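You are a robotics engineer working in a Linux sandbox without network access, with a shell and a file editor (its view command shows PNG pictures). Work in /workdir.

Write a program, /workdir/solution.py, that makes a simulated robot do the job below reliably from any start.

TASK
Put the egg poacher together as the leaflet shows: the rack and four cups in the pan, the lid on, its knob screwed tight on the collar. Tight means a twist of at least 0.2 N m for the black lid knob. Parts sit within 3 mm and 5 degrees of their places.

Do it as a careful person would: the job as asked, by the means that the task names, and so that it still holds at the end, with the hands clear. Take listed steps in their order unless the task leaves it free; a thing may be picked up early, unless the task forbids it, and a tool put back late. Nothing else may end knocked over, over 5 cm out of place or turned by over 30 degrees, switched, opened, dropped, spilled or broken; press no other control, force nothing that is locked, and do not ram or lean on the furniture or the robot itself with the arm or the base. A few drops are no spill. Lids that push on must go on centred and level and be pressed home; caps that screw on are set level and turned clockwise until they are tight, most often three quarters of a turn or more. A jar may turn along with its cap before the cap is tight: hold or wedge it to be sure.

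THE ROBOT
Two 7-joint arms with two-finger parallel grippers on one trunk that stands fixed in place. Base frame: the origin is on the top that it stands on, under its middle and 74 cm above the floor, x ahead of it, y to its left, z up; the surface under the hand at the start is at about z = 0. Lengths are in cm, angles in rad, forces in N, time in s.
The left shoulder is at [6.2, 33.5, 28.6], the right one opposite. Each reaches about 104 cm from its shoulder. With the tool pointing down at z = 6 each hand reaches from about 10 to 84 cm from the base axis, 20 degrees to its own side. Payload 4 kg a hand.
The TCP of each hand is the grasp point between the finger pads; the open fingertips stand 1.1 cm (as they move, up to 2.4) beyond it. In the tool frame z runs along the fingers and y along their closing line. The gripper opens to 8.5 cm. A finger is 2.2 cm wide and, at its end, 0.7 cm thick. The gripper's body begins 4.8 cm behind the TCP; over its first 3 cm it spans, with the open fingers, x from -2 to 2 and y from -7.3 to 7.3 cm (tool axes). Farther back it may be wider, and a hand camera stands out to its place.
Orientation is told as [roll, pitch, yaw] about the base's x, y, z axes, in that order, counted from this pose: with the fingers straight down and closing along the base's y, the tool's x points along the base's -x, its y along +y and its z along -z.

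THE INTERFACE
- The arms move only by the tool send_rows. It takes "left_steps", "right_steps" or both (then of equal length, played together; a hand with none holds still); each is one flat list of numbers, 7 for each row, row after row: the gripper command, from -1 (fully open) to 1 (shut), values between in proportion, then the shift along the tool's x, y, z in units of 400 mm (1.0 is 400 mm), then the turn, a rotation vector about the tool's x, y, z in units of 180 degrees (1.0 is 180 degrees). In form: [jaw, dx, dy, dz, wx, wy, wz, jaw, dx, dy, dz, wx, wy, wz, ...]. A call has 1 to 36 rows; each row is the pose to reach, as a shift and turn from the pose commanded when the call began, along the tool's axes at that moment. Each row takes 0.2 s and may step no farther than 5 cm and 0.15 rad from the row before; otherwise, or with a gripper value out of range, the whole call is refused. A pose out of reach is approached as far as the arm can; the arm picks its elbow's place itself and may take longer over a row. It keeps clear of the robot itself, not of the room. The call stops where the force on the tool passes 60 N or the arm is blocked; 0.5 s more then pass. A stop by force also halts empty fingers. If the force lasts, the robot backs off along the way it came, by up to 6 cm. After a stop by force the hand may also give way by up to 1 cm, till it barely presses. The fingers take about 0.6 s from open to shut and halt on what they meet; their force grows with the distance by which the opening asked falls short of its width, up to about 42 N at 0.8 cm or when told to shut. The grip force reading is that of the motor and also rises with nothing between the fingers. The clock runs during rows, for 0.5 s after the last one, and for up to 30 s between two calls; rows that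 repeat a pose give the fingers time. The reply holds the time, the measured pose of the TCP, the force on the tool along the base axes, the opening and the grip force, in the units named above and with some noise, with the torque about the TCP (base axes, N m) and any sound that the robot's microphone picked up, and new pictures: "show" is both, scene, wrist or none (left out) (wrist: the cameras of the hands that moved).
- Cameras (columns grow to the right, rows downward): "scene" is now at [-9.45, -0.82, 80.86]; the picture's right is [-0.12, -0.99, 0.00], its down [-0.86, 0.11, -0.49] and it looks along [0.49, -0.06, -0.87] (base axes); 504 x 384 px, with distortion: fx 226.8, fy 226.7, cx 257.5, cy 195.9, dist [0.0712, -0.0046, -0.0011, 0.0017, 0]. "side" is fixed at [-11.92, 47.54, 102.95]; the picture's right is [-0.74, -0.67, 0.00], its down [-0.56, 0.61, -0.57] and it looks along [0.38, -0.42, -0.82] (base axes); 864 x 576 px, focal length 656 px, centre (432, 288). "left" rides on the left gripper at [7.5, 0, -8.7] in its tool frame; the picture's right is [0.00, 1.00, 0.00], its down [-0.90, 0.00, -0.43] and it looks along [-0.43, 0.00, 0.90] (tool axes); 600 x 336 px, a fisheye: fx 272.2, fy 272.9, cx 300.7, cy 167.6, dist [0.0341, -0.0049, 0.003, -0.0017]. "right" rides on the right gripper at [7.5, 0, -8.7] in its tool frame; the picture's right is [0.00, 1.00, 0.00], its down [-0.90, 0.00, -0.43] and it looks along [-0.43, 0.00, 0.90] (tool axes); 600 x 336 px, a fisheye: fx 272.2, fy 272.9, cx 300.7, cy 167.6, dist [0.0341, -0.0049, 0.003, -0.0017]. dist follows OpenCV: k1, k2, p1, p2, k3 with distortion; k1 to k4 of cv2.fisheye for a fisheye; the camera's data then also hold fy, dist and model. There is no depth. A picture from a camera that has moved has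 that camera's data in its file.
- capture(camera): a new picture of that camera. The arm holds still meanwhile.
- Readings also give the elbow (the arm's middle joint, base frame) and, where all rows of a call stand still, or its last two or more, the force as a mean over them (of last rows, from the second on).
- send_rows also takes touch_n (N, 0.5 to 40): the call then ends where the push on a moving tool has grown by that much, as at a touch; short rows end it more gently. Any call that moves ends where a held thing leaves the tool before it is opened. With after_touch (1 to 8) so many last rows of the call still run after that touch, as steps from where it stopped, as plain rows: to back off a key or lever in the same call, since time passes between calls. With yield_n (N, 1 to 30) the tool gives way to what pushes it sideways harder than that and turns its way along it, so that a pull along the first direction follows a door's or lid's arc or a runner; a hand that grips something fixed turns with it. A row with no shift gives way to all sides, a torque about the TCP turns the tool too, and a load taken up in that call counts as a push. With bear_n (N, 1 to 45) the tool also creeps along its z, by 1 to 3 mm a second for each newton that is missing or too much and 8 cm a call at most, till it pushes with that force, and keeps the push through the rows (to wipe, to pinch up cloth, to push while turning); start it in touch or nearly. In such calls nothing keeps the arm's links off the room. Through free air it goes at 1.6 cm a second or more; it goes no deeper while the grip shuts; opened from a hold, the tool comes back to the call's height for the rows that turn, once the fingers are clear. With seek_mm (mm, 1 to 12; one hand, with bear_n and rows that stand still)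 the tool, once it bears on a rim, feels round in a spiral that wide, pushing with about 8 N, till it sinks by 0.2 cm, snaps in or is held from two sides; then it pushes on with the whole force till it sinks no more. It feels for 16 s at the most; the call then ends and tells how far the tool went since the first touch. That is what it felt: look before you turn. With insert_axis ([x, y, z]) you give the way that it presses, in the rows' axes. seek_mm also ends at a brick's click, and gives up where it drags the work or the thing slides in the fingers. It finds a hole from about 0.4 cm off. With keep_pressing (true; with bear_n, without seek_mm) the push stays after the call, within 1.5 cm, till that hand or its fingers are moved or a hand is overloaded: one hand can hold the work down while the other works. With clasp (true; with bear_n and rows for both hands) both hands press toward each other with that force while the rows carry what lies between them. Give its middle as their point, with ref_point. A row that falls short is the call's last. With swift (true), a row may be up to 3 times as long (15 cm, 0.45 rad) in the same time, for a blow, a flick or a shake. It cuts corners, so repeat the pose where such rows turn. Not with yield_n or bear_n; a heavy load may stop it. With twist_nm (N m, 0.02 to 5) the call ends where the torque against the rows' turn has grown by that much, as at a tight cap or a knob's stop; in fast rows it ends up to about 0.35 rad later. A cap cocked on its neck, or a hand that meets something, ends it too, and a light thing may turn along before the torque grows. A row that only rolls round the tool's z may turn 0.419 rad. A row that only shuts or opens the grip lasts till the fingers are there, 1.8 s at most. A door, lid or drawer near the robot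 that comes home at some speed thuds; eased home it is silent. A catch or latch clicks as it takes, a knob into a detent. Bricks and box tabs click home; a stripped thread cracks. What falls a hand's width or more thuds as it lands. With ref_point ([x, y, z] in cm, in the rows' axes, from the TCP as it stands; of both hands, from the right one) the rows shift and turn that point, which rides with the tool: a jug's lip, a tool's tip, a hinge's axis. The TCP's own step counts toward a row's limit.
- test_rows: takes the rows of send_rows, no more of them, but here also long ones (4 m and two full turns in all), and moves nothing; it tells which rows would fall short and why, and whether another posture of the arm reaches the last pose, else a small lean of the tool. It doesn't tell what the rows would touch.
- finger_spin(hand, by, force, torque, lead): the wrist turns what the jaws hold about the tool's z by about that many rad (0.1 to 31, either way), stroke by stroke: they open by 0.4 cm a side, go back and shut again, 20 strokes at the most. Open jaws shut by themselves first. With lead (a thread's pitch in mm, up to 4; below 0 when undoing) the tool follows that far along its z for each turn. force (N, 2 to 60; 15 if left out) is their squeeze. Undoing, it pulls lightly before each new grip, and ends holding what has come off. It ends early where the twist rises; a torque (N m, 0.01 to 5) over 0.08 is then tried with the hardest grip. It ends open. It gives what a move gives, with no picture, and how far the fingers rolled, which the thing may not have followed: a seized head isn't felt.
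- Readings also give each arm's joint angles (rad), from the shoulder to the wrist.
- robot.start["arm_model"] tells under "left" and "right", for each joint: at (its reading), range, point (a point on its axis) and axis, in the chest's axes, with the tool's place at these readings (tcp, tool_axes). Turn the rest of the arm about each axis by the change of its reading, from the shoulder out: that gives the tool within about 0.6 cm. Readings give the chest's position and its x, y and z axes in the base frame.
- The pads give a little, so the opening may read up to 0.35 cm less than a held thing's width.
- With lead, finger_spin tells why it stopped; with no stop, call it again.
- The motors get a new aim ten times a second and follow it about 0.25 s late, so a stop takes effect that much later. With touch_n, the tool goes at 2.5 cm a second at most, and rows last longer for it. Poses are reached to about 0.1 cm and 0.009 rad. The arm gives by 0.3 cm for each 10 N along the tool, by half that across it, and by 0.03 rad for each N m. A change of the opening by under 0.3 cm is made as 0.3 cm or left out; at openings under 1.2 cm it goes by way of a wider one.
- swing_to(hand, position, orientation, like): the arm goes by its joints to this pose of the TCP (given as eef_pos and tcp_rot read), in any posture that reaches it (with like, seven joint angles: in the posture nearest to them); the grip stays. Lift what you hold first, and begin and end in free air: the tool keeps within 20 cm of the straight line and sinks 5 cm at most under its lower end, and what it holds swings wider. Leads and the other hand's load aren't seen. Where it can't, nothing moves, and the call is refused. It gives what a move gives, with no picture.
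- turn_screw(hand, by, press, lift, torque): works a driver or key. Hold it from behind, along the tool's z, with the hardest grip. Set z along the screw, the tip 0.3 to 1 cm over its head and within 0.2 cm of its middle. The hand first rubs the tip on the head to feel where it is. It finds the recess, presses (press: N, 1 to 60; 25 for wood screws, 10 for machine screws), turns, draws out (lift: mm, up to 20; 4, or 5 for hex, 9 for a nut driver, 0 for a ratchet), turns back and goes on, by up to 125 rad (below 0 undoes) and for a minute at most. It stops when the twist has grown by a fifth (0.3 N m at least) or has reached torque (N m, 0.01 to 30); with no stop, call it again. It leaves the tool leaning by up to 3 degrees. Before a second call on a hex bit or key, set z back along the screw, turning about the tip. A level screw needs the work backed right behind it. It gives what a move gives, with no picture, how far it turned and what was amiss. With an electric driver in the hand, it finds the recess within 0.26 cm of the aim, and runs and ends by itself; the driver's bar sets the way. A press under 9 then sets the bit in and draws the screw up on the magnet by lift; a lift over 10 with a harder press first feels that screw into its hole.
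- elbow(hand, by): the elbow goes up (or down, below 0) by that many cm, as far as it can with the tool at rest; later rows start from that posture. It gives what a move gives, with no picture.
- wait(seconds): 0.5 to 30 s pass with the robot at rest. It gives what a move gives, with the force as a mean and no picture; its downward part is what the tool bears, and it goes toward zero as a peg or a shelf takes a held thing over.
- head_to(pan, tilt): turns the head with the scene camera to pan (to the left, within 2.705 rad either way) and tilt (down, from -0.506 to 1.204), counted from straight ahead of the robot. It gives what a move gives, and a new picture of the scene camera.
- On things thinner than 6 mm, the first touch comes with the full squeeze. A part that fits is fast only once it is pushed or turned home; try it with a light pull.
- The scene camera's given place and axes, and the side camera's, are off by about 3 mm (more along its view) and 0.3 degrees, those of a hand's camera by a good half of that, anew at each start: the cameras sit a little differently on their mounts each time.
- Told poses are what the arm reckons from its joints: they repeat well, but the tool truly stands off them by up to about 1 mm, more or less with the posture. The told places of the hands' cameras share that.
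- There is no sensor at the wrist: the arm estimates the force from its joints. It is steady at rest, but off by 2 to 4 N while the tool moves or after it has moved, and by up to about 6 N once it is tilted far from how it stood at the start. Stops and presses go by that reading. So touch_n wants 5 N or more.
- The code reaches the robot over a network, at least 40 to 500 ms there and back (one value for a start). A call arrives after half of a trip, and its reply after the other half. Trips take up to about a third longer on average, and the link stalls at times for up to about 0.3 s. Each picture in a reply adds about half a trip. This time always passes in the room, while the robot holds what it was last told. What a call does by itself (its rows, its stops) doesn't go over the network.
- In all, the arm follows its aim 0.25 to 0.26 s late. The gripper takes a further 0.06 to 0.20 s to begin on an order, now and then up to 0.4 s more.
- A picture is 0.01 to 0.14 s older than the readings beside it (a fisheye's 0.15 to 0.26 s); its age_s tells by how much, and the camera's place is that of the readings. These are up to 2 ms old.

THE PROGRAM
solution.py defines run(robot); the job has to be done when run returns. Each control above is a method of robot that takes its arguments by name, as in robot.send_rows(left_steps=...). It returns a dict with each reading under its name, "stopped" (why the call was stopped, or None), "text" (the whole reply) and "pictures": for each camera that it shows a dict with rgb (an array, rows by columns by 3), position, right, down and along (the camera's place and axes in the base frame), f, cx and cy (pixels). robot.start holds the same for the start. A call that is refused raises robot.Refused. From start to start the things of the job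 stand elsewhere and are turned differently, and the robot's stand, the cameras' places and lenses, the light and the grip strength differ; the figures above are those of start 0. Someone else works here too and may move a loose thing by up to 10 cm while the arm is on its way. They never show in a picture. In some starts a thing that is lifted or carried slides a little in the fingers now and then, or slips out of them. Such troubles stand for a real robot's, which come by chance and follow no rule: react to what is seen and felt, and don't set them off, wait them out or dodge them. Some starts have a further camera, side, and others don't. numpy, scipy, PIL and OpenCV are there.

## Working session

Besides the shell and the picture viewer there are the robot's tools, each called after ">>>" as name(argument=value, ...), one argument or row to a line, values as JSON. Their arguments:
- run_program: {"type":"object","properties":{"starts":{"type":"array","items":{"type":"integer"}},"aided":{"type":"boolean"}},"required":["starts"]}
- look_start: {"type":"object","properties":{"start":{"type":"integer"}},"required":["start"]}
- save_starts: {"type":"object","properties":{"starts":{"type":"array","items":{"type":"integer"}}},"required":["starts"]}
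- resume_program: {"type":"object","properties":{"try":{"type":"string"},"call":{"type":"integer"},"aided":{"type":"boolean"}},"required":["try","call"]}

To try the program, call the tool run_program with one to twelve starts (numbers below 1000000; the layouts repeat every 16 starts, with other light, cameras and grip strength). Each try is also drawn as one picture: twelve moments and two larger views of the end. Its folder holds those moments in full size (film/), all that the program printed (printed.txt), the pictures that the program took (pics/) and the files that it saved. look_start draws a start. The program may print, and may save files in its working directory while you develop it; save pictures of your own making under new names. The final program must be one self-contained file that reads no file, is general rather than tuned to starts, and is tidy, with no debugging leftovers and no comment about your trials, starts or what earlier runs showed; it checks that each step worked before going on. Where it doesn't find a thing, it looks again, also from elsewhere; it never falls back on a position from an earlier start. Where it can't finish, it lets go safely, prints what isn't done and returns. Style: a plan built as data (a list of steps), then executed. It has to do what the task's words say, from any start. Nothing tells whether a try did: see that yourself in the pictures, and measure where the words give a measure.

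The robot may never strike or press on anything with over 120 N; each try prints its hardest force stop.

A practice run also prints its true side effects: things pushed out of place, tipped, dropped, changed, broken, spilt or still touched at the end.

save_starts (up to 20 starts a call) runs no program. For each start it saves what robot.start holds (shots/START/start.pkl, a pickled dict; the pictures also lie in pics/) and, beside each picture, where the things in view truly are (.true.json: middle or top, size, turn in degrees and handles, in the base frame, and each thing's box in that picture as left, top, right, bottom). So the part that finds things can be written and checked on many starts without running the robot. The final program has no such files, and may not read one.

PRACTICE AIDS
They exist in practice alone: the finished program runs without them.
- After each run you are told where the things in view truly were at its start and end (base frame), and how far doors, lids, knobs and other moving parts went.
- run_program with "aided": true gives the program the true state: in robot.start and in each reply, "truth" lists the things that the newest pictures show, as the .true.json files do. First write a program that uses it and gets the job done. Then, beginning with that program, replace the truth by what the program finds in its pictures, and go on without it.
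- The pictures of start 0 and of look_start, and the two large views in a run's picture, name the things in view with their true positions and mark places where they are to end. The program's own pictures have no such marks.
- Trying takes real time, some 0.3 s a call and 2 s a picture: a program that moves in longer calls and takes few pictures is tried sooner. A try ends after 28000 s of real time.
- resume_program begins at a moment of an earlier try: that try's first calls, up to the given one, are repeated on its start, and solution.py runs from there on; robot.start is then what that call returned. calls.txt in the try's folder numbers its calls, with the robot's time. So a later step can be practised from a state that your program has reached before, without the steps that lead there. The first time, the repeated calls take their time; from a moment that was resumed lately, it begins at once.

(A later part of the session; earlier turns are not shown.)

```bash
cd /workdir; cat src/f_find.py
```

```text
# ---------------------------------------------------------------- searching the mat

CELL = 0.5
HEADROOM = 4.0
LIKE = 0.3
HUNT = 10.0


def grid(low, high):
    x, y = np.meshgrid(np.arange(low[0], high[0], CELL), np.arange(low[1], high[1], CELL), indexing="ij")
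    return np.dstack([x, y, 0 * x])


def best_stretch(merits, places):
    """The ends of the stretch over which the merits add up to the most."""
    total = np.cumsum(merits)
    end = (total - np.minimum.accumulate(total)).argmax()
    return places[total[:end + 1].argmin()], places[end]


def find_room(views):
    """Finds the edges of the blue mat, and the foot of the leaflet that hides its far middle."""
    cells = grid((-20, -100), (100, 100))
    charts = [view.chart(cells) for view in views]
    seen = np.any([seen for _, seen in charts], axis=0)
    blue = seen * (1 - 2 * np.min([np.where(seen, tones[PALE], 1) for tones, seen in charts], axis=0))
    right, left = best_stretch((blue + 0.4 * seen)[40:180].sum(0), cells[0, :, 1])
    inside = (cells[0, :, 1] > right) & (cells[0, :, 1] < left)
    near, far = best_stretch((blue + 0.6 * seen)[:, inside].sum(1), cells[:, 0, 0])
    foot = np.zeros((12, int(LEAFLET_WIDTH / CELL) + 12))
    foot[:6, 6:-6], foot[6:, 6:-6], foot[6:, :6], foot[6:, -6:] = 1, -1, 1, 1
    room = Room(right, left, near, far, None)
    merit = cv2.filter2D(blue, -1, foot) * room.on_mat(cells, 12)
    room.leaflet = cells.reshape(-1, 3)[merit.argmax()]
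    if min(left - right, far - near) < 60 or merit.max() < 0.25 * np.abs(foot).sum():
        raise Setback("the mat and its leaflet are not in sight")
    return room


def spot(views, kind, cells, room):
    """The places where the views look like such a part standing on these cells, the likest first."""
    looks = kind.looks
    points = cells + looks.height * UP
    tones, weight = 0, 0
    for view in views:
        chart, seen = view.chart(points)
        seen = seen & room.on_mat(cast(view.eye.at, points, 0.0), 1.0)
        tones, weight = tones + chart * seen, weight + 1.0 * seen
    misfit = 0
    for inner, outer, tone, share in looks.bands:
        span = np.arange(-round(outer / CELL), round(outer / CELL) + 1) * CELL
        radius = np.hypot(span[:, None], span)
        ring = 1.0 * ((radius >= inner) & (radius <= outer))
        held, total, shown = (cv2.filter2D(chart, -1, ring / ring.sum(), borderType=cv2.BORDER_CONSTANT)
                              for chart in (tones[tone], weight, np.minimum(weight, 1)))
        misfit = misfit + (held / np.maximum(total, 1e-3) - share) ** 2 + 0.2 * (1 - shown) ** 2 + (shown < 0.2)
    misfit = np.sqrt(misfit / len(looks.bands))
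    best = (misfit < LIKE) & (misfit == ndimage.minimum_filter(misfit, int(2 * kind.radius / CELL)))
    best &= room.on_mat(cells, kind.radius - 2) & (room.from_leaflet(cells) > kind.radius - 2)
    order = np.argsort(misfit[best])
    return cells[best][order], misfit[best][order]


def facing(views, looks, pose):
    """The pose, turned about its own axis so that the part's marks fall where the pictures show them."""
    if not looks.marks:
        return pose
    turns = spin(np.arange(-looks.period / 2, looks.period / 2, 0.04))
    marks, merit = np.array(looks.marks) @ turns.swapaxes(1, 2), 0
    for view in views:
        flat = cast(pose.own(view.eye.at), marks, marks[..., 2].min())
        before, after = (pose.place(flat + way * unit(np.cross(UP, flat))) for way in (-0.14, 0.14))
        seen = view.shows(before) & view.shows(after)
        change = np.minimum(np.linalg.norm(view.colours(after) - view.colours(before), axis=-1), 0.3) * seen
        merit = merit + change.sum(1) / (seen.sum(1) + 0.3 * seen.shape[1])
    return Pose(pose.at, pose.axes @ turns[merit.argmax()])


def fit_standing(view, looks, guess):
    """Fits a part that can only have slid and turned on what it stands on."""
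    reach = np.clip(0.6 * view.camera["f"] / np.linalg.norm(guess.at - view.eye.at), 4, 10)
    return fit(view, looks.outline, guess, [0.4, 0.4, 0, 0, 0, 0.04 * looks.turns], reaches=(round(reach), 4, 3, 2, 2))


def fit_free(view, looks, guess, axes=np.eye(3), through_load=False):
    """Fits a part that may also have sunk or tilted, and believes that only where the picture clearly shows it."""
    yaw = 0.04 * looks.turns
    level, free = (fit(view, looks.outline, guess, leeway, axes, (14, 8, 4, 2, 2), through_load)
                   for leeway in ([0.3, 0.3, 0, 0, 0, yaw], [0.3, 0.3, 0.5, 0.03, 0.1, yaw]))
    return free if free.support > max(level.support + 0.1, 0.68) else level


class Layout:
    """What is known of the room and of the parts in it."""

    def __init__(self, room, robot):
        self.room, self.feet = room, robot[robot[:, 2] < 3]
        self.parts = []

    def known(self, kind, *states):
        return [part for part in self.parts if part.kind is kind and (part.state in states or not states)]

    def lacking(self):
        return [kind for kind in KINDS.values() if len(self.known(kind)) < kind.count]

    def assembled(self):
        return [part for part in self.parts if part.state == PLACED]

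    def base_for(self, kind):
        return self.known(KINDS[kind.onto], PLACED)[0]

    def landmark(self):
        """The part whose outline tells where the poacher stands."""
        return (self.known(KINDS["lid"], PLACED) or self.known(KINDS["pan"]))[0]

    def free_seats(self, kind):
        base, taken = self.base_for(kind), self.known(kind, PLACED)
        return Pose.stack([seat for seat in kind.seats
                           if all(apart((base.pose @ seat).at, part.pose.at) > 2 for part in taken)])

    def posts(self, without=()):
        resting = [part for part in self.parts if part.state != HELD and part not in without]
        return np.vstack([NOTHING, *(part.posts() for part in resting)])

    def gap(self, places, without=()):
        """How far these places are from the nearest part."""
        posts = self.posts(without)
        return (apart(places[..., None, :], posts) - posts[:, 3]).min(-1, initial=np.inf)

    def from_feet(self, places):
        """How far these places are from where the robot stands on the mat."""
        return (apart(places[..., None, :], self.feet) - self.feet[:, 3]).min(-1)

    def tucked(self, part):
        """Whether a small part lies under a handle of the pan."""
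        return part.kind.onto == "lid" and part.middle[2] < 3 and self.gap(part.middle, [part]) < part.kind.radius - 1

    def clear_height(self, at):
        """The height at which a hand and its load may pass over this place."""
        posts = self.posts()
        return max([KINDS["lid"].top, *posts[apart(posts, at) < 20, 2]]) + HEADROOM

    def free_spots(self, part, shoulders):
        """Bare places on the mat where a part can be set down, those handy for both arms first."""
        spots = np.array([[x, y, 0.0] for x in range(18, 52, 3) for y in range(-60, 61, 3)])
        gap = np.minimum(self.gap(spots, [part]), self.room.from_furniture(spots) - 6)
        reach = np.array([apart(spots, shoulder) for shoulder in shoulders])
        cost = 0.1 * np.maximum(reach.max(0) - 58, 0) + 0.4 * np.maximum(33 - reach.min(0), 0)
        cost += 0.5 * np.maximum(part.kind.radius + 8 - gap, 0) + 0.3 * np.maximum(24 - apart(spots, [0, 0]), 0)
        good = (gap > part.kind.radius + 3) & self.room.on_mat(spots, part.kind.radius + 4)
        return spots[good][np.argsort(cost[good])]

    def cells(self):
        return grid((self.room.near, self.room.right), (self.room.far, self.room.left))

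    def discover(self, views):
        """Adds the parts that are lacking, as far as the views show them on the mat."""
        for kind in self.lacking():
            for at, misfit in zip(*spot(views, kind, self.cells(), self.room)):
                if kind in self.lacking() and self.gap(at) > kind.radius - 2:
                    best = max((fit_standing(view, kind.looks, facing([view], kind.looks, Pose(at))) for view in views),
                               key=lambda found: found.shown * found.support)
                    if best.shown * best.support > 0.25 + 2 * misfit:
                        self.parts.append(Part(kind, best.pose, LOOSE if kind.onto else PLACED))

    def blind_spot(self, views, tried):
        """The middle of the largest patch of the mat that none of the views shows well, or None."""
        cells = self.cells()
        seen = np.any([ndimage.minimum_filter(view.shows(cells + UP), 13) for view in views], axis=0)
        hidden = ~seen & (self.gap(cells) > 2) & (self.from_feet(cells) > 1.5)
        hidden &= (self.room.from_furniture(cells) > 4) & (cells[..., 0] > 0)
        for at in tried:
            hidden &= apart(cells, at) > 6.5
        area = ndimage.gaussian_filter(1.0 * hidden, 8) * hidden
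        return cells.reshape(-1, 3)[area.argmax()] if hidden.any() else None

    def moving_with(self, part):
        return self.assembled() if part.state == PLACED else [part]

    def guesses(self, part, view, afresh):
        if not afresh:
            yield part.pose
        root = self.moving_with(part)[0]
        places = spot([view], root.kind, grid(root.pose.at - 26, root.pose.at + 26), self.room)[0]
        places = places[(apart(places, root.pose.at) < 14) & (self.gap(places, self.moving_with(part)) > 0)]
        for at in [*sorted(places[:4], key=lambda at: apart(at, root.pose.at)), *[root.pose.at] * afresh]:
            yield facing([view], root.kind.looks, Pose(at, root.pose.axes)) @ root.pose.inverse() @ part.pose

    def track(self, part, view, afresh=False):
        """Finds a part again in a close view and tells how far it lay from where it was thought to be."""
        looks = part.kind.looks
        for guess in self.guesses(part, view, afresh):
            found = fit_standing(view, looks, guess)
            if found.support > 0.52 and found.doubt < 0.1:
                pose = facing([view], looks, found.pose) if afresh and not looks.turns else found.pose
                shift, change = apart(pose.at, part.pose.at), pose @ part.pose.inverse()
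                for member in self.moving_with(part):
                    member.pose = (change @ member.pose).level(member.pose.at[2])
                return shift
        if part.state == LOOSE:
            part.state = STRAY
        raise Setback(f"the {part.kind.name} is not where it was")

    def confirm(self, part, target, views):
        """Counts a part as placed if the views show it on its seat, else as stray. Several show its yaw too."""
        found = best_of(fit_free(view, part.kind.looks, target) for view in views)
        if len(views) > 1:
            found.pose = facing(views, part.kind.looks, found.pose)
        part.pose, part.state = target, STRAY
        if found.support < 0.5:
            raise Setback(f"the {part.kind.name} is not to be seen on its seat")
        aside, above = apart(found.pose.at, target.at), found.pose.at[2] - target.at[2]
        if aside > 0.6 or above > 0.75 or np.linalg.norm(target.turn_to(found.pose)) > 0.08:
            raise Setback(f"the {part.kind.name} sits askew")
        part.state = PLACED

    def resting(self, part, middles, axes):
        """Poses about these middles, raised out of what lies beneath or let down onto what could hold them up."""
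        kind, base = part.kind, self.base_for(part.kind)
        poses = Pose(middles - kind.looks.height * axes[..., 2], axes)
        within = apart(middles, base.pose.at) < base.kind.radius - (0.6 if kind.topples else kind.radius)
        floor = within * (base.pose.at[2] + min(kind.seats[0].at[2], base.kind.bulk[0][1]) - 0.5)
        posts = self.posts([part])
        ceiling = ((apart(middles[:, None], posts) < posts[:, 3] + kind.radius / 2) * posts[:, 2]).max(1)
        low = poses.at[:, 2] - kind.dip(poses.tilt)
        return poses.shifted(np.outer(np.clip(low, floor, ceiling) - low, UP))


class Quest:
    """The search for a stray part in some close views. Edges that may be those of its look-alikes count for less."""

    def __init__(self, layout, part, views, seed):
        self.layout, self.part, self.kind, self.views = layout, part, part.kind, views
        self.random = np.random.default_rng(seed)
        self.steepest = np.pi if self.kind.topples else 0.7
        alike = [other for other in layout.parts
                 if other.state in (LOOSE, PLACED) and abs(other.kind.radius / self.kind.radius - 1) < 0.1]
        self.distances = [view.distance_from([other.contour(view) for other in alike]) for view in views]

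    def contrast(self, poses, blur, discount):
        """For each of many poses, how much of the outline has an edge of the right kind no farther off than `blur`."""
        total = 0
        for view, distance in zip(self.views, self.distances):
            hits, count = 0, 0
            for rim in self.kind.looks.outline:
                sparse = replace(rim, count=round(2.6 * np.sqrt(rim.count)))
                points, _, out, outmost = sparse.edge(poses.own(view.eye.at))
                inside, outside = (view.project(poses.place(points + way * out)) for way in (-min(blur, 0.45), blur))
                fall = with_either(view.sample(view.channels, inside) - view.sample(view.channels, outside))
                merit = np.maximum(fall[..., rim.channel], 0.3 * fall[..., rim.channel])
                merit /= np.abs(fall[..., rim.channel]) + 0.35
                claimed = view.sample(distance, (inside + outside) / 2) < apart(inside, outside) / 2 + 2.5
                hits, count = hits + (outmost * merit * (1 - discount * claimed)).sum(1), count + outmost.sum(1)
            total = total + hits / count
        return total / len(self.views)

    def search(self, centre, span, batches, blurs, discount, usual_tilt=0.0):
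        """Tries poses at random about a centre and jostles the best ones ever less. Gives a batch of one."""
        kind, random, count = self.kind, self.random, 4000

        def rated(middles, axes, blur):
            poses = self.layout.resting(self.part, middles, axes)
            middles = poses.at + kind.looks.height * axes[..., 2]
            possible = (poses.tilt <= self.steepest) & (self.layout.from_feet(middles) > 0.5)
            possible &= self.layout.room.on_mat(middles, 0.0) & (self.layout.room.from_leaflet(middles) > 2)
            for twin in self.layout.known(kind, LOOSE, PLACED):
                possible &= np.linalg.norm(middles - twin.middle, axis=1) > 0.9
            merit = self.contrast(poses, blur, discount) - 0.03 * np.abs(poses.tilt - usual_tilt)
            return middles, axes, possible * merit

        def scattered():
            tilt = np.arccos(random.uniform(np.cos(self.steepest), 1, count))
            tilt[:count // 4] = usual_tilt
            axes = turn(tilt[:, None] * heading(random.uniform(0, 7, count))) @ spin(random.uniform(0, 7, count))
            return centre + span * random.uniform(-1, 1, (count, 3)), axes

        middles, axes, merit = map(np.concatenate, zip(*(rated(*scattered(), blurs[0]) for _ in range(batches))))
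        for blur, kept in zip(np.geomspace(*blurs, 15), np.geomspace(30 * batches, 4, 15).astype(int)):
            keep, brood = np.argsort(-merit)[:kept], max(10, 600 // kept)
            size = np.tile(1.5 * blur * np.linspace(0, 1, brood) ** 1.5, kept)[:, None]
            shift, twist = random.normal(0, size, (2, len(size), 3))
            middles, axes, merit = rated(np.repeat(middles[keep], brood, 0) + shift,
                                         turn(twist / kind.radius) @ np.repeat(axes[keep], brood, 0), blur)
            best = brood * np.arange(kept) + merit.reshape(kept, brood).argmax(1)
            middles, axes, merit = middles[best], axes[best], merit[best]
        return self.layout.resting(self.part, middles, axes)[[merit.argmax()]]

    def refined(self, rough, usual_tilt=0.0):
        """The best fit close to a rough pose."""
        looks = self.kind.looks
        poses = self.search(rough.place([looks.height * UP])[0], 1.3, 4, (0.3, 0.08), 0.0, usual_tilt)
        own, whole = (self.contrast(poses, 0.15, discount)[0] for discount in (0.75, 0.0))
        pose = facing(self.views, looks, poses[0])
        fits = [fit(view, looks.outline, pose, [0.05, 0.05, 0.05, 0, 0, 0], reaches=(2, 2)) for view in self.views]
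        support, closeness = np.mean([(found.support, found.closeness) for found in fits], axis=0)
        return Fit(pose, support=support * np.clip(own / whole, 0, 1), closeness=closeness)

    def near(self, place):
        """The best fit round about this place, or on the free seat next to it."""
        rough = self.search(np.array([*place[:2], 6]), np.array([HUNT, HUNT, 6]), 16, (0.7, 0.2), 0.75)[0]
        seats = self.layout.base_for(self.kind).pose @ self.layout.free_seats(self.kind)
        seat = seats[apart(seats.at, place).argmin()]
        fits = [self.refined(rough), self.refined(rough)]
        if self.kind.topples and (self.layout.gap(rough.at, [self.part]) > 0 or self.kind.onto == "lid"):
            fits.append(self.refined(rough, np.pi))
        if self.kind.topples and self.layout.gap(place, [self.part]) > 0:
            fits.append(self.refined(Pose(place), np.pi / 2))
        if apart(seat.at, place) < HUNT:
            fits.append(self.refined(seat))
        return max(fits, key=lambda found: found.support * found.closeness)
```

```bash
cd /workdir; cat src/h_crew.py
```

```text
# ---------------------------------------------------------------- getting about and looking

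CERTAIN, LIKELY, POSSIBLE = 0.8, 0.45, 0.22


@dataclass
class Way:
    """A posture of one arm, straight above the tool's goal of that index."""
    cost: float
    hand: Hand
    index: int
    posture: np.ndarray
    load: Load = None


class Crew:
    """The two arms and their cameras."""

    def __init__(self, robot):
        self.rig = Rig(robot)
        self.hands = [Hand(self.rig, side) for side in SIDES]
        self.layout = None

    def other(self, hand):
        return self.hands[hand is self.hands[0]]

    def space(self, hand, carried, without=(), partner=None):
        """The room for one arm, with the other arm in the postures given, else parked."""
        robot = self.other(hand).bulk(PARKED[None] if partner is None else partner)
        return Space(hand.arm, carried, self.layout.room, np.vstack([MAST, robot]), self.layout.posts(without))

    def ways(self, hand, space, goals, rise, costs):
        index, postures, cost = space.postures(goals, rise)
        cost += costs[index] + 0.35 * np.abs(postures - hand.posture).max(1)
        return [Way(c, hand, i, q) for c, i, q in sorted(zip(cost, index, postures), key=lambda way: way[0])]

    def switch_cost(self, hand):
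        return 0.3 * np.abs(self.other(hand).posture - PARKED).max()

    def reach(self, hand, posture):
        """Swings an arm to a posture round whatever is in the way; False if no route is found."""
        space = self.space(hand, hand.balls(), partner=self.other(hand).posture[None])
        space.floor, space.posts = KINDS["lid"].top + 1.5, space.posts + [0, 0, 1.2, 0.5]
        upward = hand.arm.forward(np.array([hand.posture, posture]))[0].axes[:, 2]
        sway = 0.3 + 2 * np.arccos(min(dot(*upward), 1.0)) if hand.load else np.pi
        route = Router(space, hand.posture, posture, sway).route()
        for pieces in (1, 3) if route else ():
            with suppress(Refusal):
                while route:
                    for stop in np.linspace(hand.posture, route[0], pieces + 1)[1:]:
                        if np.abs(stop - hand.posture).max() > 0.06:
                            hand.swing(stop)
                    route.pop(0)
                return True
        return False

    def rise(self, hand):
        """Lifts a hand straight up till it and its load are above everything on the mat."""
        short = self.layout.clear_height(hand.pose.at) - bottom(moved(hand.balls(), hand.pose))
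        if short > 0.5:
            hand.line(hand.pose.shifted(short * UP))

    def park(self, hand):
        """Brings an arm to its rest, after the other one if that is in its way."""
        self.rise(hand)
        if not self.reach(hand, PARKED):
            self.rise(self.other(hand))
            if not (self.reach(self.other(hand), PARKED) and self.reach(hand, PARKED)):
                raise Setback(f"the {hand.side} arm has no way to its rest")

    def park_both(self):
        for hand in sorted(self.hands, key=lambda hand: -abs(hand.pose.at[1])):
            self.park(hand)

    def go(self, ways, alone=True):
        """Takes the cheapest of these ways that an arm can get to."""
        for way in sorted(ways, key=lambda way: way.cost)[:8]:
            if alone:
                self.park(self.other(way.hand))
            self.rise(way.hand)
            if self.reach(way.hand, way.posture):
                return way
        raise Setback("no arm can get there")

    def robot_balls(self):
        return np.vstack([MAST, *(hand.bulk() for hand in self.hands)])

    def view(self, camera):
        """A picture taken at rest."""
        self.rig.rest()
        picture, hand = self.rig.picture(camera), dict(zip(SIDES, self.hands)).get(camera)
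        if hand and hand.mount.support < 0.97 and hand.width > WIDEST - 0.2:
            hand.mount = best_of([hand.mount, camera_mount(View(picture, NOTHING), hand.width)])
        leaflet = self.layout.room.leaflet_balls() if self.layout else NOTHING
        view = View(picture, np.vstack([self.robot_balls(), leaflet]), hand and hand.mount.pose)
        view.held = hand and hand.load and hand.load.part
        return view

    def look_at(self, middle, radius, side=None):
        """Brings a hand's camera near a place: steeply above it, or slanting from the side given."""
        yaw, lean = np.array(list(product(around(12), (0.0, -0.3, -0.6, 0.3)))).T
        axes = tool_axes(yaw, lean)
        eyes = middle - (19 + 1.3 * radius) * axes @ CAMERA.axes @ unit(np.array([0.0, -0.12, 1.0]))
        goals = Pose(eyes - axes @ CAMERA.at, axes)
        costs = 1.5 * np.abs(lean) if side is None else 2.5 * np.abs(lean + 0.3) + 2.5 * np.abs(wrap(yaw - side))
        costs += 0.5 * np.maximum(-goals.at[:, 0], 0)
        rim, ways = middle + min(radius, 4) * heading(around(8)), []
        for hand in self.hands:
            space = self.space(hand, hand_balls(WIDEST))
            space.floor = KINDS["lid"].top + 2.5
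            hidden = [blocked(eye, rim, np.vstack([space.robot, hand.arm.base])).mean() for eye in eyes]
            ways += self.ways(hand, space, goals, 0.0, costs + 8 * np.array(hidden) + self.switch_cost(hand))
        hand = self.go(ways).hand
        if hand.width < WIDEST - 0.2 and not hand.load:
            hand.jaws(WIDEST)
        return self.view(hand.side)

    def inspect(self, part, attempt):
        """Takes a close look at a part to learn just where it lies; each attempt looks from another side."""
        view = self.look_at(part.middle, part.kind.radius, 2.4 * attempt if attempt else None)
        self.layout.track(part, view, afresh=True)
        return view

    def overviews(self):
        """Views of the whole mat, and then ever more of them: one for each place that was hidden."""
        self.park_both()
        views, tried = [self.view(camera) for camera in self.rig.cameras], []
        while len(tried) < 7:
            yield views
            tried.append(self.layout.blind_spot(views, tried))
            if tried[-1] is None:
                return
            with suppress(Setback):
                views.append(self.look_at(tried[-1], 7.0))

    def search(self):
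        """Looks for the parts that are lacking."""
        for views in self.overviews():
            self.layout.discover(views)
            if not self.layout.lacking():
                return

    def haunts(self, part):
        """Where a stray part may lie: where it was last, where the mat shows its like or a speck, on the poacher."""
        yield part.pose.at
        for views in self.overviews():
            for kind, gap in ((part.kind, -1.0), (SPECK, 2.5)):
                places = spot(views, kind, self.layout.cells(), self.layout.room)[0]
                yield from places[(self.layout.gap(places, [part]) > gap) & (self.layout.from_feet(places) > 1)][:2]
            yield self.layout.landmark().pose.at

    def examine(self, part, place, attempt):
        """The best fit for a stray part about one place, which is looked at from three sides."""
        views = [self.look_at(place * [1, 1, 0] + 4 * UP, 7.0, side) for side in around(3) + attempt]
        if apart(place, self.layout.landmark().pose.at) < 2 * HUNT:
            with suppress(Setback):
                self.layout.track(self.layout.landmark(), views[0])
        return Quest(self.layout, part, views, attempt).near(place)

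    def hunt(self, part, attempt):
        """Finds a stray part, however it lies, by examining one likely place after another."""
        best, tried = Fit(part.pose), []
        for count, place in enumerate(self.haunts(part)):
            if all(apart(place, other) > HUNT / 2 for other in tried):
                tried.append(place)
                with suppress(Setback):
                    best = best_of([best, self.examine(part, place, attempt)])
            if best.support > (max(CERTAIN - 0.12 * count, LIKELY) if attempt % 4 else CERTAIN):
                break
        if best.support < POSSIBLE:
            raise Setback(f"the {part.kind.name} is nowhere to be seen")
        part.pose = best.pose
        if part.pose.tilt < 0.1 and part.pose.at[2] < 0.4 and not self.layout.tucked(part):
            part.pose, part.state = part.pose.level(0.0), LOOSE
```

```bash
cd /workdir; cat src/i_job.py
```

```text
# ---------------------------------------------------------------- the job

TOUCH = 6.0
SEATED = 0.48
STROKE = 3.4
STOP_TWIST = 0.45
TIGHT = 0.2
HOLD_DOWN = 15.0


class Job(Crew):
    """The handling of the parts, and the steps that the plan is made of."""

    # ------------------------------------------------------------ taking and setting down

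    def onto_seats(self, load):
        """The free seats for a load and their costs. Those that only one arm reaches are filled first."""
        kind, base = load.part.kind, self.layout.base_for(load.part.kind)
        targets = base.pose @ self.layout.free_seats(kind)
        costs = -0.08 * np.max([apart(targets.at, hand.arm.shoulder) for hand in self.hands], axis=0)
        if base.kind.name == "pan":
            costs += 5 * dot((targets @ load.grasp).axes[..., 0], heading(base.pose.yaw)) ** 2
        return targets, costs

    def onto_mat(self, load):
        """Poses on bare places of the mat and their costs. A toppled part is turned as far upright as may be."""
        part, axes = load.part, spin(around(12))
        spots = self.layout.free_spots(part, [hand.arm.shoulder for hand in self.hands])
        if not len(spots):
            raise Setback(f"there is no room to set the {part.kind.name} down")
        spots = spots[[0, *np.flatnonzero(apart(spots, spots[0]) > 12)[:1]]]
        if part.pose.tilt > 0.7:
            yaw, lean = np.array(list(product(around(12), (-1.0, -0.87, -0.7, -0.4, 0.4, 0.7, 0.9, 1.02, 1.13)))).T
            axes = np.vstack([axes, tool_axes(yaw, lean) @ load.grasp.axes.T])
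        place, way = np.indices((len(spots), len(axes))).reshape(2, -1)
        targets = self.layout.resting(part, spots[place], axes[way])
        return targets, 2 * place + 8 * targets.tilt

    def set_down_ways(self, hand, load, targets, costs):
        """Ways to bring a load to one of these poses."""
        seated = [load.part, *(self.layout.assembled() if targets.at[0, 2] > 1 else ())]
        rise = self.layout.clear_height(targets.at[0]) - targets.at[0, 2]
        return self.ways(hand, self.space(hand, load.balls(), seated), targets @ load.grasp, rise, costs)

    def pick_ways(self, hand, part, grip, attempt):
        """Ways to take a part with this grip. A stray part is taken where the fingers have the most room.

        Under a handle, that is from outside and as nearly level as may be.
        """
        grasps = part.grasps(grip)
        if not grasps:
            return []
        grasps, balls = Pose.stack(grasps), hand_balls(grip.opening)
        goals = part.pose @ grasps
        crowding = np.maximum(PART_GAP - clearance(moved(balls, goals), self.layout.posts([part])), 0)
        costs = 3.5 * np.hypot(np.pi - goals.tilt, np.pi - grasps.tilt) + 6 * max(attempt, 1) * crowding
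        if self.layout.tucked(part):
            costs = 20 * goals.axes[..., 2] @ unit((part.middle - self.layout.landmark().pose.at) * [1, 1, 0])
        costs += self.switch_cost(hand) + np.random.default_rng(attempt).uniform(0, min(attempt / 2, 2), len(costs))
        space = self.space(hand, balls, self.layout.parts if part.state == STRAY else [part])
        space.hand_gap = LEAST_ROOM_GAP if attempt else ROOM_GAP
        ways = self.ways(hand, space, goals, self.layout.clear_height(part.pose.at) - part.pose.at[2], costs)
        return [replace(way, load=Load(part, grip, grasps[way.index])) for way in ways]

    def choose(self, part, grips, attempt, onto):
        """Ways to take a part so that it can then be brought to one of the targets that `onto` gives."""
        for hand, grip in product(self.hands, grips):
            onward = {}
            for way in self.pick_ways(hand, part, grip, attempt):
                if way.index not in onward:
                    if sum(map(bool, onward.values())) >= 8 or len(onward) >= 30:
                        break
                    onward[way.index] = self.set_down_ways(hand, way.load, *onto(way.load))
                if onward[way.index]:
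                    way.cost += min(last.cost + 0.35 * (np.abs(last.posture - way.posture).max()
                                                        - np.abs(last.posture - hand.posture).max())
                                    for last in onward[way.index])
                    yield way

    @staticmethod
    def approach(hand, goal, kind):
        if hand.line(goal, stride=0.5, touch_n=TOUCH + 2) and np.linalg.norm(hand.pose.at - goal.at) > 0.35:
            raise Setback(f"the fingers met something on their way to the {kind.name}")

    def take(self, ways):
        """Picks a part up, with a last look from just above it."""
        way = self.go(ways)
        hand, part, grip, goal = way.hand, way.load.part, way.load.grip, way.load.part.pose @ way.load.grasp
        hand.jaws(grip.opening)
        back, tucked = -goal.axes[:, 2], self.layout.tucked(part)
        above = part.posts()[:, 2].max() - bottom(moved(hand.balls(), goal)) + (6.0 if tucked else 2.5)
        self.approach(hand, goal.shifted(above * back), part.kind)
        if part.state == LOOSE and self.layout.track(part, self.view(hand.side)) > 1.2:
            raise Setback(f"the {part.kind.name} has been moved")
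        goal, part.state = part.pose @ way.load.grasp, STRAY
        hand.line(goal.shifted((above - 1) * back))
        self.approach(hand, goal, part.kind)
        hand.jaws(grip.squeeze)
        if not hand.holds(grip):
            raise Setback(f"the fingers did not close on the {part.kind.name}")
        hand.load, part.state = Load(part, grip, part.pose.inverse() @ hand.pose), HELD
        hand.line(hand.pose.shifted(5 * back if tucked else 2 * unit(back + UP)), stride=0.7)
        return hand

    def gauge(self, hand):
        """Measures how the load sits in the fingers, and gives the view that this was read from."""
        view, part = self.view(hand.side), hand.load.part
        guesses = (part.pose.shifted(slide * hand.pose.axes[:, 0]) for slide in (0.0, -0.8, 0.8, -1.6, 1.6))
        fits = (fit_free(view, part.kind.looks, guess, hand.pose.axes, through_load=True) for guess in guesses)
        found = next(fits)
        if found.support < 0.7:
            found = best_of([found, *fits])
        if found.support > 0.5:
            part.pose, hand.load.grasp = found.pose, found.pose.inverse() @ hand.pose
        return view

    def lower(self, hand, target):
        """Lowers the load onto its target till it touches, and tells how far above the target it rests."""
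        goal = target @ hand.load.grasp
        hand.line(Pose(np.array([*goal.at[:2], hand.pose.at[2]]), goal.axes))
        self.rig.rest()
        hand.line(goal.shifted(-0.7 * UP), stride=0.25, touch_n=TOUCH)
        return hand.pose.at[2] - goal.at[2]

    def let_go(self, hand):
        load, hand.load = hand.load, None
        load.part.state = STRAY
        hand.jaws(load.grip.release)
        hand.line(hand.pose.shifted(2.5 * UP), stride=0.8)
        self.rise(hand)

    def set_aside(self, hand, upright=True):
        """Sets the load down on a bare place of the mat. Unless it is surely upright, it counts as stray."""
        part = hand.load.part
        targets, costs = self.onto_mat(hand.load)
        target = targets[self.go(self.set_down_ways(hand, hand.load, targets, costs)).index]
        hand.line((target @ hand.load.grasp).shifted(2.5 * UP), stride=0.5, touch_n=TOUCH + 4)
        short = self.lower(hand, target)
        self.let_go(hand)
        if upright and target.tilt < 0.1 and abs(short) < SEATED:
            part.pose, part.state = part.pose.level(0.0), LOOSE

    def find(self, kind, attempt):
        """A part of this kind, freshly seen. Stray ones come first, then those that lie in the open."""
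        if kind in self.layout.lacking():
            self.search()
        for part in self.layout.known(kind, STRAY):
            self.hunt(part, attempt)
            return part
        loose = sorted(self.layout.known(kind, LOOSE), key=lambda part: -self.layout.from_feet(part.pose.at))
        if not loose:
            raise Setback(f"no {kind.name} is in sight")
        part = loose[attempt // 3 % len(loose)]
        self.inspect(part, attempt)
        return part

    def review(self, attempt, looks=1):
        """Looks whether the pan has slid, and whether the cups in it sit right as long as they are uncovered."""
        views = [self.inspect(self.layout.landmark(), attempt + look) for look in range(looks)]
        if not self.layout.known(KINDS["lid"], PLACED):
            for cup in self.layout.known(KINDS["cup"], PLACED):
                self.layout.confirm(cup, cup.pose, views)

    def fetch(self, kind, attempt):
        """Takes a part of this kind, first standing it in the open if no hand can take it as its seat needs."""
        for again in range(5):
            part = self.find(kind, attempt + again)
            upright = part.state == LOOSE
            ways = list(self.choose(part, [kind.grip], attempt, self.onto_seats)) if upright else []
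            if ways:
                hand = self.take(ways)
                self.gauge(hand)
                return hand
            on_poacher = apart(part.pose.at, self.layout.landmark().pose.at) < KINDS["pan"].radius + kind.radius + 1
            self.set_aside(self.take(self.choose(part, kind.rough_grips, attempt, self.onto_mat)), upright)
            if on_poacher:
                self.review(attempt, looks=3)
        raise Setback(f"no hand can bring the {kind.name} to its seat")

    def seat(self, hand):
        """Sets the load into its place, after a look at it and at what it goes onto."""
        part = hand.load.part
        base, seats = self.layout.base_for(part.kind), self.layout.free_seats(part.kind)
        seat = seats[self.go(self.set_down_ways(hand, hand.load, *self.onto_seats(hand.load))).index]
        above = max(member.posts()[:, 2].max() for member in self.layout.assembled()) + 0.9
        hand.line((base.pose @ seat).level(above) @ hand.load.grasp)
        if self.layout.track(self.layout.landmark(), self.gauge(hand)) > 1.5:
            raise Setback("the pan has been moved")
        short = self.lower(hand, base.pose @ seat)
        if short > SEATED and part.kind.onto == "lid":
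            hand.rows(2, bear_n=8, seek_mm=4, insert_axis=(hand.pose.axes.T @ -UP).tolist())
            short = self.lower(hand, part.pose.level((base.pose @ seat).at[2]))
        if abs(short) > SEATED:
            raise Setback(f"the {part.kind.name} came to rest {short:+.1f} cm off its seat's height")
        self.let_go(hand)
        self.layout.confirm(part, base.pose @ seat, [self.view(hand.side)])

    # ------------------------------------------------------------ screwing

    def sweep(self, hand, posture):
        """The postures that a stroke about this one goes through."""
        q, tool, postures = np.array([posture, posture]), hand.arm.forward(posture[None])[0][0], [posture]
        for angle in np.linspace(0, STROKE / 2, 5)[1:]:
            q = hand.arm.follow(q, Pose(tool.at, spin(np.array([angle, -angle])) @ tool.axes))[0]
            postures += list(q)
        return np.array(postures)

    def steadying_poses(self):
        """Poses in which slanting fingers rest on the glass near the lid's rim, and the cost of each."""
        side, slant = np.array(list(product(around(24), (0.0, -0.4, 0.4, -0.8, 0.8)))).T
        axes = tool_axes(side + slant + np.pi, np.full(len(side), -np.pi / 4))
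        corner = self.layout.landmark().pose.at + 8.5 * heading(side) + 3.5 * UP
        return Pose(corner - PAD_HALF * axes[..., 0] - tip_reach(1.5) * axes[..., 2], axes), 1.5 * np.abs(slant)

    def share_out(self, at):
        """Chooses how one hand turns the knob from this place, and the ways for the other to steady the lid."""
        options, rise = [], HEADROOM + 2
        rests, costs = self.steadying_poses()
        goals = Pose(np.tile(at, (24, 1)), tool_axes(around(24)))
        for hand in self.hands:
            space = self.space(hand, hand_balls(KNOB_GRIP.opening), self.layout.assembled())
            ways = [way for way in self.ways(hand, space, goals, rise, np.zeros(24)) if abs(way.posture[6]) < 0.6]
            for way in ways[:6]:
                swept = self.sweep(hand, hand.arm.follow(way.posture[None], goals[way.index])[0][0])
                if hand.arm.within(swept).all() and space.slack(swept).min() > 0:
                    helper, busy = self.other(hand), np.vstack([swept, way.posture])
                    beside = self.space(helper, hand_balls(1.5), self.layout.assembled(), busy)
                    helps = self.ways(helper, beside, rests, rise, costs)
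                    if helps:
                        options.append((way.cost + helps[0].cost, way, helps))
        if not options:
            raise Setback("the arms cannot turn the knob and hold the lid")
        return min(options, key=lambda option: option[0])[1:]

    def steady(self, helps):
        """Rests one hand on the lid; gives that hand and its upward force reading in free air."""
        way = self.go(helps)
        hand, rest = way.hand, self.steadying_poses()[0][way.index]
        hand.jaws(1.5)
        hand.line(rest.shifted(1.5 * UP))
        self.rig.rest()
        free = hand.reading("wrist_force")[2]
        if not hand.line(rest.shifted(-UP), stride=0.25, touch_n=TOUCH) or abs(hand.pose.at[2] - rest.at[2]) > 0.8:
            raise Setback("the helping hand did not come to rest on the lid")
        return hand, free

    def press(self, hand, free):
        """Holds lid and pan down. Any stop of a move takes this push away, so it is renewed as needed."""
        for _ in range(5):
            short = HOLD_DOWN - (hand.reading("wrist_force")[2] - free)
            if short < 3:
                return
            hand.rows(3, hand.pose.axes.T @ (-min(short / 18, 0.6) * UP))
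        raise Setback("the helping hand gets no hold on the lid")

    def twist(self, hand):
        self.rig.rest()
        return hand.reading("moment")[2]

    def turn_knob(self, hand, helper, free):
        """Turns stroke by stroke. The knob is tight when it stops a second stroke too and bears a firm twist."""
        middle, idle, stops = hand.pose, [], 0
        for _ in range(14):
            self.press(helper, free)
            hand.roll(-STROKE / 2 - middle.turn_to(hand.pose) @ middle.axes[:, 2], 0.4)
            hand.jaws(0.0)
            if not hand.holds(KNOB_GRIP):
                raise Setback("the fingers did not close on the knob")
            idle.append(self.twist(hand))
            stops = stops + 1 if hand.roll(STROKE, 0.15, twist_nm=STOP_TWIST) else 0
            borne = []
            if stops > 1:
                self.press(helper, free)
                for _ in range(4):
                    hand.roll(0.04, 0.03)
                    borne.append(self.twist(hand))
            hand.jaws(KNOB_GRIP.release)
            idle.append(self.twist(hand))
            if borne and np.mean(borne[1:]) - np.mean(idle) > TIGHT:
                return
            if stops > 4:
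                break
        raise Setback("the knob did not get tight")

    # ------------------------------------------------------------ the steps

    def survey(self, attempt):
        """Makes out the room, the pan and the parts."""
        if attempt:
            self.rig.call("head_to", pan=0.3 * np.sin(2.4 * attempt), tilt=1.0)
        self.layout = Layout(find_room([self.view(camera) for camera in self.rig.cameras]), self.robot_balls())
        self.search()
        if KINDS["pan"] in self.layout.lacking():
            raise Setback("the pan is not in sight")
        self.inspect(self.layout.landmark(), attempt)

    def add(self, attempt, name, count=1):
        """Brings parts of this kind into their places till so many sit there."""
        kind = KINDS[name]
        while len(self.layout.known(kind, PLACED)) < count:
            hand = next((hand for hand in self.hands if hand.load), None)
            if hand and (hand.load.grip is not kind.grip or attempt % 3 == 0):
                self.set_aside(hand)
                self.inspect(self.layout.landmark(), attempt)
            else:
                self.seat(hand or self.fetch(kind, attempt))

    def check_cups(self, attempt):
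        self.add(attempt, "cup", KINDS["cup"].count)
        self.review(attempt)

    def cover(self, attempt):
        """Puts the lid on, after setting right any cup that it has knocked in a fall."""
        self.add(attempt, "cup", KINDS["cup"].count)
        self.add(attempt, "lid")

    def tighten(self, attempt):
        lid = self.layout.landmark()
        if attempt:
            self.inspect(lid, attempt)
        hold = (KINDS["knob"].seats[0].at[2] + 0.3 + tip_reach(KNOB_GRIP.width)) * UP
        way, helps = self.share_out(lid.pose.at + hold)
        helper, free = self.steady(helps)
        self.press(helper, free)
        hand = self.go([way], alone=False).hand
        hand.jaws(KNOB_GRIP.opening)
        if self.layout.track(lid, self.view(hand.side)) > 1.5:
            raise Setback("the pan has been moved")
        goal = Pose(lid.pose.at + hold, tool_axes(around(24)[way.index]))
        hand.line(goal.shifted(2.5 * UP))
        self.approach(hand, goal, KINDS["knob"])
        self.turn_knob(hand, helper, free)
        self.rise(hand)
        self.rise(helper)

    def withdraw(self, attempt):
        """Sets down whatever is still held and parks the arms."""
        for hand in self.hands:
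            if hand.load:
                self.set_aside(hand)
        if self.layout:
            self.park_both()

    def recover(self):
        """Frees the hands from whatever they touch, keeping hold of a load."""
        for hand in self.hands:
            if not hand.load and hand.reading("grasp_force") > 3:
                hand.jaws(hand.width + 1.2)
            if self.layout:
                self.rise(hand)
```

```bash
cd /workdir/dev; cat ed.py; cat t59.py; cat t62.py
```

```text
def sub(path, old, new, count=1):
    path='/workdir/src/'+path
    s = open(path).read()
    assert s.count(old) == count, (path, old[:60], s.count(old))
    open(path, 'w').write(s.replace(old, new))
def between(path, a, b, new):
    """replace from the start of a up to (not including) b; b=None: to the end"""
    path='/workdir/src/'+path
    s = open(path).read()
    assert s.count(a) == 1, (path, a, s.count(a))
    i = s.index(a); j = len(s) if b is None else s.index(b, i + 1)
    open(path, 'w').write(s[:i] + new + s[j:])
from t43 import *
C=pickle.load(open('collar.pkl','rb'))
def ccase(i,pose=None):
    c=C[i]; J=crew(c['run']); lay,part,views,t=loc_case(c)
    J.layout=Layout(Room(**c['room']),J.robot_balls()); J.layout.parts=lay.parts
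    for h in SIDES: J.rig.state[h+'_joint angles']=PARKED
    axes=spin(np.radians(t['yaw']))@turn([np.radians(t['tilt']),0,0])
    part.pose=pose or Pose(np.array(t['centre'])-.45*axes[:,2],axes)
    return J,part
if __name__=='__main__':
    for y in (0,1.5,3):
        ax=spin(y)@turn([.24,0,0]); J,p=ccase(42,Pose(np.array([42.08,-15.2,9.52])-.45*ax[:,2],ax))
        W=sorted(J.choose(p,p.kind.rough_grips,7,J.onto_mat),key=lambda w:w.cost); print(len(W))
        for w in W[:4]:
            sp,a,b=problem(J,w.hand,w.posture); g=w.hand.arm.forward(b[None])[0][0]
            print(w.hand.side,'%.1f'%w.cost,g.at,'lean %.2f'%(np.pi-g.tilt),sp.slack(np.array([a,b])),Router(sp,a,b,np.pi).route() is not None)
from t59 import *
for i in (27,30,56,70,23):
    J,p=ccase(i); print(i,J.layout.tucked(p),p.pose.at,J.layout.landmark().pose.at,'gap %.1f'%J.layout.gap(p.middle,[p]))
    W=sorted(J.choose(p,p.kind.rough_grips,2,J.onto_mat),key=lambda w:w.cost)
    out=unit((p.middle-J.layout.landmark().pose.at)*[1,1,0])
    for w in W[:2]:
        g=p.pose@w.load.grasp; print('   ',len(W),w.hand.side,'%.1f'%w.cost,'lean %.2f'%(np.pi-g.tilt),'outward %.2f'%(-g.axes[:,2]@out),g.at)
```

```bash
cd /workdir/runs; ls | tail -30; cat ../dev/t64.py; ls 022* | head -20
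```

```text
020_start118
020_start119
020_start123
020_start125
020_start126
020_start127
021_start128
021_start129
021_start130
021_start131
021_start132
021_start133
021_start134
021_start135
021_start136
021_start137
021_start138
021_start139
022_start140
022_start141
022_start142
022_start143
022_start144
022_start145
022_start146
022_start147
022_start148
022_start149
022_start150
022_start151
import sys,re,numpy as np
for d in sys.argv[1:]:
    L=open(d+'/log.txt').read().split('\n'); pan=None; out=[]; last=None
    for l in L:
        m=re.match(r'    track pan true \[(.*?)\]',l)
        if m and pan is None: pan=np.array(m[1].split(),float)
        m=re.match(r'    locate (collar|knob).*support (\S+) mid \[(.*?)\].*true \(\[(.*?)\], (\d+)',l)
        if m:
            t=np.array(m[4].split(','),float); mid=np.array(m[3].split(),float)
            s='%s r%.1f(%.0f,%.0f) z%.0f t%s'%(m[1][0],np.linalg.norm((t-pan)[:2]),*(t-pan)[:2],t[2],m[5])
            if s!=last: out.append('\n   '+s+':'); last=s
            out.append(m[2][1:] if np.linalg.norm(mid-t)<.7 else '-')
        m=re.match(r'    took (collar|knob).*lean (\S+)',l)
        if m and last: out.append('TOOK%s'%m[2])
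        if 'SETBACK' in l and last: out.append('['+{'not close':'nc','met some':'met','no arm':'noarm','slipped':'drop'}.get(next((k for k in('not close','met some','no arm','slipped') if k in l),''),l[14:40])+']')
    print(d[-3:],' '.join(out)[:900])
022_start140:
calls.txt
film
film.png
log.txt
pics
printed.txt
rec.pkl
solution.py

022_start141:
calls.txt
film
film.png
log.txt
pics
printed.txt
rec.pkl
solution.py
```

```bash
cd /workdir/runs; python3 ../dev/t64.py 022_start14* 022_start15*; echo; python3 ../dev/t64.py 021_start1*
```

```text
140 
   c r20.8(3,-21) z0 t180: - .00 TOOK1.02 [it found no way there; not] 
   c r25.9(5,-26) z0 t0: .00 TOOK0.01 [drop] 
   c r25.7(20,17) z0 t0: - .96 TOOK0.15 TOOK0.15 [drop] 
   k r27.7(-2,28) z1 t180: - .00 TOOK0.87 
   k r23.9(-1,-24) z2 t67: .95 TOOK0.60 
   k r24.6(1,-25) z1 t0: .00 TOOK0.01
141 
   c r15.4(15,0) z0 t180: .88 [met] .91 [met] .94 [met] .90 [met] .94 [met] .87 [met] .95 [met] .94 [met] .97 [met] .94 [met] .95 [met]
142 
   c r19.9(-20,4) z0 t180: - .00 TOOK0.87 
   c r32.2(-8,31) z0 t0: .00 TOOK0.00 [drop] 
   c r23.6(-15,-18) z0 t0: - .00 TOOK0.15 TOOK0.01 [drop] 
   k r24.7(-24,6) z1 t180: - .00 TOOK0.87 
   k r33.3(2,33) z2 t67: .97 TOOK0.46 
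   k r33.8(3,34) z1 t0: .00 TOOK0.00
143 
   c r16.4(-16,-0) z0 t0: .85 TOOK0.01 [drop] 
   c r11.9(12,-2) z0 t180: - - [nc] - - [noarm] - - - - - - - - - - [nc] - - - [met] - - - [nc] - - - [met] - - - - - - - [nc] - - [nc] - - - [nc] - - - - [nc]
144 
   c r22.8(2,-23) z0 t0: - .00 TOOK0.00 [drop] 
   c r15.1(15,2) z0 t180: .88 TOOK0.15 
   c r21.8(-16,15) z0 t180: .00 TOOK1.02 [it found no way there; not] 
   c r21.8(-13,17) z0 t0: .00 TOOK0.01 TOOK0.15 [drop] 
   k r14.5(-1,-14) z1 t0: .79 TOOK0.87 
   k r23.6(-15,18) z1 t0: .00 TOOK0.01
145 
   c r17.8(3,18) z0 t0: .96 TOOK0.01 [drop] 
   c r27.9(-27,-6) z0 t180: - .94 [noarm] .93 [noarm] .93 [noarm] .93 [noarm] .93 [noarm] .94 [noarm] .94 [noarm] .93 [noarm] .93 [noarm] .93 [noarm]
146 
   c r14.9(15,1) z0 t0: - - - [nc] [the lid is not where it wa] - .89 [met] .83 [met] - - - - - - - - [noarm] - .85 [met] .87 [met] - [met] - .89 [met] .83 [met] .87 [met] .91 [met]
147 
   c r15.3(15,1) z0 t0: - [it found no way there; not] .94 [met] .88 [met] .94 [met] .89 [met] .93 [met] .89 [met] .94 [met] .96 [met] .96 [met] .94 [met] .94 [met]
148 
   c r21.6(-12,18) z2 t90: - .79 TOOK0.63 
   c r24.8(4,-24) z0 t0: .00 TOOK0.00 [drop] 
   c r19.9(9,18) z0 t0: - .00 TOOK0.01 TOOK0.00 [drop] 
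   k r19.1(2,-19) z1 t0: .99 TOOK0.00
149 
   c r20.2(2,-20) z0 t0: .00 TOOK0.00 [drop] 
   c r36.6(-3,36) z0 t180: - .00 TOOK0.87 
   c r25.2(-5,-25) z0 t0: .00 TOOK0.01 TOOK0.15 [drop] 
   k r28.1(1,-28) z2 t70: - .00 TOOK0.47 
   k r24.8(-3,-25) z1 t0: .00 TOOK0.01
150 
   c r23.0(-11,-20) z0 t0: .00 TOOK0.01 [drop] 
   c r16.3(9,-14) z0 t180: .00 TOOK1.01 [it found no way there; not] [drop] 
   c r13.5(9,-10) z2 t90: - .60 - [nc] - - - - - - [met] - - [nc] - .67 - [drop] 
   c r13.7(9,-10) z0 t180: .99 TOOK1.02 [it found no way there; not] 
   c r27.9(4,-28) z0 t0: .00 TOOK0.01 TOOK0.60 TOOK0.01 [drop] 
   k r24.7(-9,-23) z1 t180: - .00 TOOK0.87 
   k r26.6(4,-26) z2 t70: .00 TOOK0.49 
   k r25.8(4,-26) z1 t0: .99 TOOK0.00
151 
   c r18.5(-1,-18) z0 t0: .00 TOOK0.00 [drop] 
   c r30.7(-26,-17) z0 t180: - .00 TOOK1.02 
   c r26.6(6,26) z0 t0: .00 TOOK0.00 TOOK0.01 [drop] 
   k r19.4(-7,-18) z2 t96: .00 TOOK0.30 
   k r27.1(6,26) z1 t0: .00 TOOK0.01

128 
   c r19.7(14,14) z0 t0: .94 TOOK0.15 [drop] 
   c r14.2(12,-7) z0 t0: .81 TOOK0.01 [drop] 
   c r14.8(14,4) z0 t0: .94 TOOK0.00
129 
   c r12.0(-12,1) z0 t0: .69 TOOK1.02 
   c r25.2(-7,24) z0 t180: .00 TOOK0.86 
   c r27.9(-7,27) z0 t0: .00 TOOK0.00 [drop] 
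   c r12.0(-1,12) z0 t0: - .66 - [noarm] [the collar is not where it] .65 - - - - - - - [noarm] [noarm] [noarm] [noarm] [noarm] [noarm] [noarm] [noarm]
130 
   c r34.2(-32,-12) z0 t180: - .00 [the collar is not where it] .00 [the collar is not where it] .00 [the collar is not where it] .00 TOOK0.87 [it found no way there; not] 
   c r21.9(-3,22) z0 t0: .00 TOOK0.00 [drop] 
   c r33.6(12,-31) z0 t180: - .00 TOOK1.02 
   c r23.9(-0,24) z0 t0: .99 TOOK0.00 [drop] 
   c r5.8(-1,6) z10 t5: .80 TOOK0.45 
   c r21.6(-1,22) z0 t0: .00 TOOK0.00
131 
   c r48.5(-2,-48) z0 t180: .00 TOOK0.87 [drop] 
   c r13.3(-10,-9) z0 t180: .95 TOOK1.02 [drop] 
   c r18.3(-11,14) z0 t0: .00 TOOK0.00 [drop] 
   c r32.7(-21,-25) z0 t180: - .00 [the collar is not where it] .00 TOOK0.15 [drop] 
   c r4.4(4,2) z10 t175: .75 [noarm] .73 [noarm] .76 [noarm] .70 [noarm] .75 [noarm] .75 [noarm]
132 
   c r13.4(-9,10) z0 t180: .80 .99 TOOK0.45 
   c r22.9(3,-23) z0 t180: .00 TOOK0.87 [it found no way there; not] 
   c r24.0(1,-24) z0 t0: .00 TOOK0.00 [drop] 
   c r4.6(4,2) z10 t5: .90 TOOK0.15 
   c r24.7(4,-24) z0 t0: .00 TOOK0.00 [drop] 
   c r24.8(20,15) z0 t180: - .97 TOOK1.02 
   c r25.6(5,-25) z0 t0: .00 TOOK0.01
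133 
   c r4.5(-0,4) z10 t5: .87 TOOK0.15 
   c r24.6(-3,-24) z0 t0: .97 TOOK0.01 [drop] 
   c r13.6(2,-14) z0 t180: .66 .92 [noarm] [noarm] [noarm] [noarm] [noarm] [noarm] [noarm] [noarm] [the collar is not where it] .83 [noarm]
134 
   c r23.3(16,17) z0 t0: - .00 TOOK0.01 [drop] 
   c r37.7(-32,-20) z2 t90: - - - [it found no way there; not] [it found no way there; not] - [nc] - .70 TOOK0.66 
   c r25.3(4,-25) z0 t0: .98 TOOK0.00 [drop] 
   c r21.1(11,18) z0 t0: - .00 TOOK0.00
135 
   c r33.9(-6,-33) z0 t0: .00 TOOK0.00 [drop] 
   c r14.3(6,-13) z0 t180: .98 TOOK0.87 [it found no way there; not] 
   c r23.8(7,23) z0 t0: .00 TOOK0.00 [drop] 
   c r19.5(-0,20) z0 t180: .00 TOOK1.02 [it found no way there; not] 
   c r26.8(6,26) z0 t0: .00 TOOK0.00
136 
   c r4.9(-5,-0) z10 t5: .88 TOOK0.00 
   c r24.3(4,-24) z0 t0: .00 TOOK0.00 [drop] 
   c r12.0(-0,12) z2 t105: - - - [nc] - [nc] - [nc] - - [nc] - [nc] - - - [nc] - [nc] - - [nc] - [nc] - - - [nc]
137 
   c r3.8(2,-3) z10 t5: .82 TOOK0.15 
   c r25.9(-2,26) z0 t0: .97 TOOK0.00 [drop] 
   c r5.4(5,-2) z10 t5: .87 TOOK0.17 
   c r25.9(-2,26) z0 t0: .00 TOOK0.01 [drop] 
   c r4.0(4,-1) z10 t5: .84 TOOK0.15 
   c r25.8(-2,26) z0 t0: .99 TOOK0.00
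138 
   c r4.4(2,4) z10 t5: .97 TOOK0.16 
   c r25.7(1,26) z0 t0: .00 TOOK0.00 [drop] 
   c r28.1(11,26) z2 t90: - .53 - - [met] - - - [nc] - .51 - - - - [nc] 
   c r26.1(10,24) z0 t180: .00 TOOK0.00 [drop] 
   c r21.4(-10,19) z2 t90: - - - - [nc] - - [nc] - - - - - [met] - - - - [nc] - - - [nc] - - - [nc]
139 
   c r35.9(-14,-33) z0 t0: .00 TOOK0.31 [drop] 
   c r13.8(-10,10) z0 t180: .86 TOOK0.87 [it found no way there; not] 
   c r27.4(1,27) z0 t0: .99 TOOK0.00 [drop] 
   c r25.0(19,16) z0 t180: - .00 TOOK0.75 
   c r29.6(3,29) z0 t0: .00 TOOK0.00 [drop] 
   c r14.4(9,11) z0 t180: .98 TOOK1.02 [it found no way there; not] 
   c r26.8(3,27) z0 t0: .00 TOOK0.01
```

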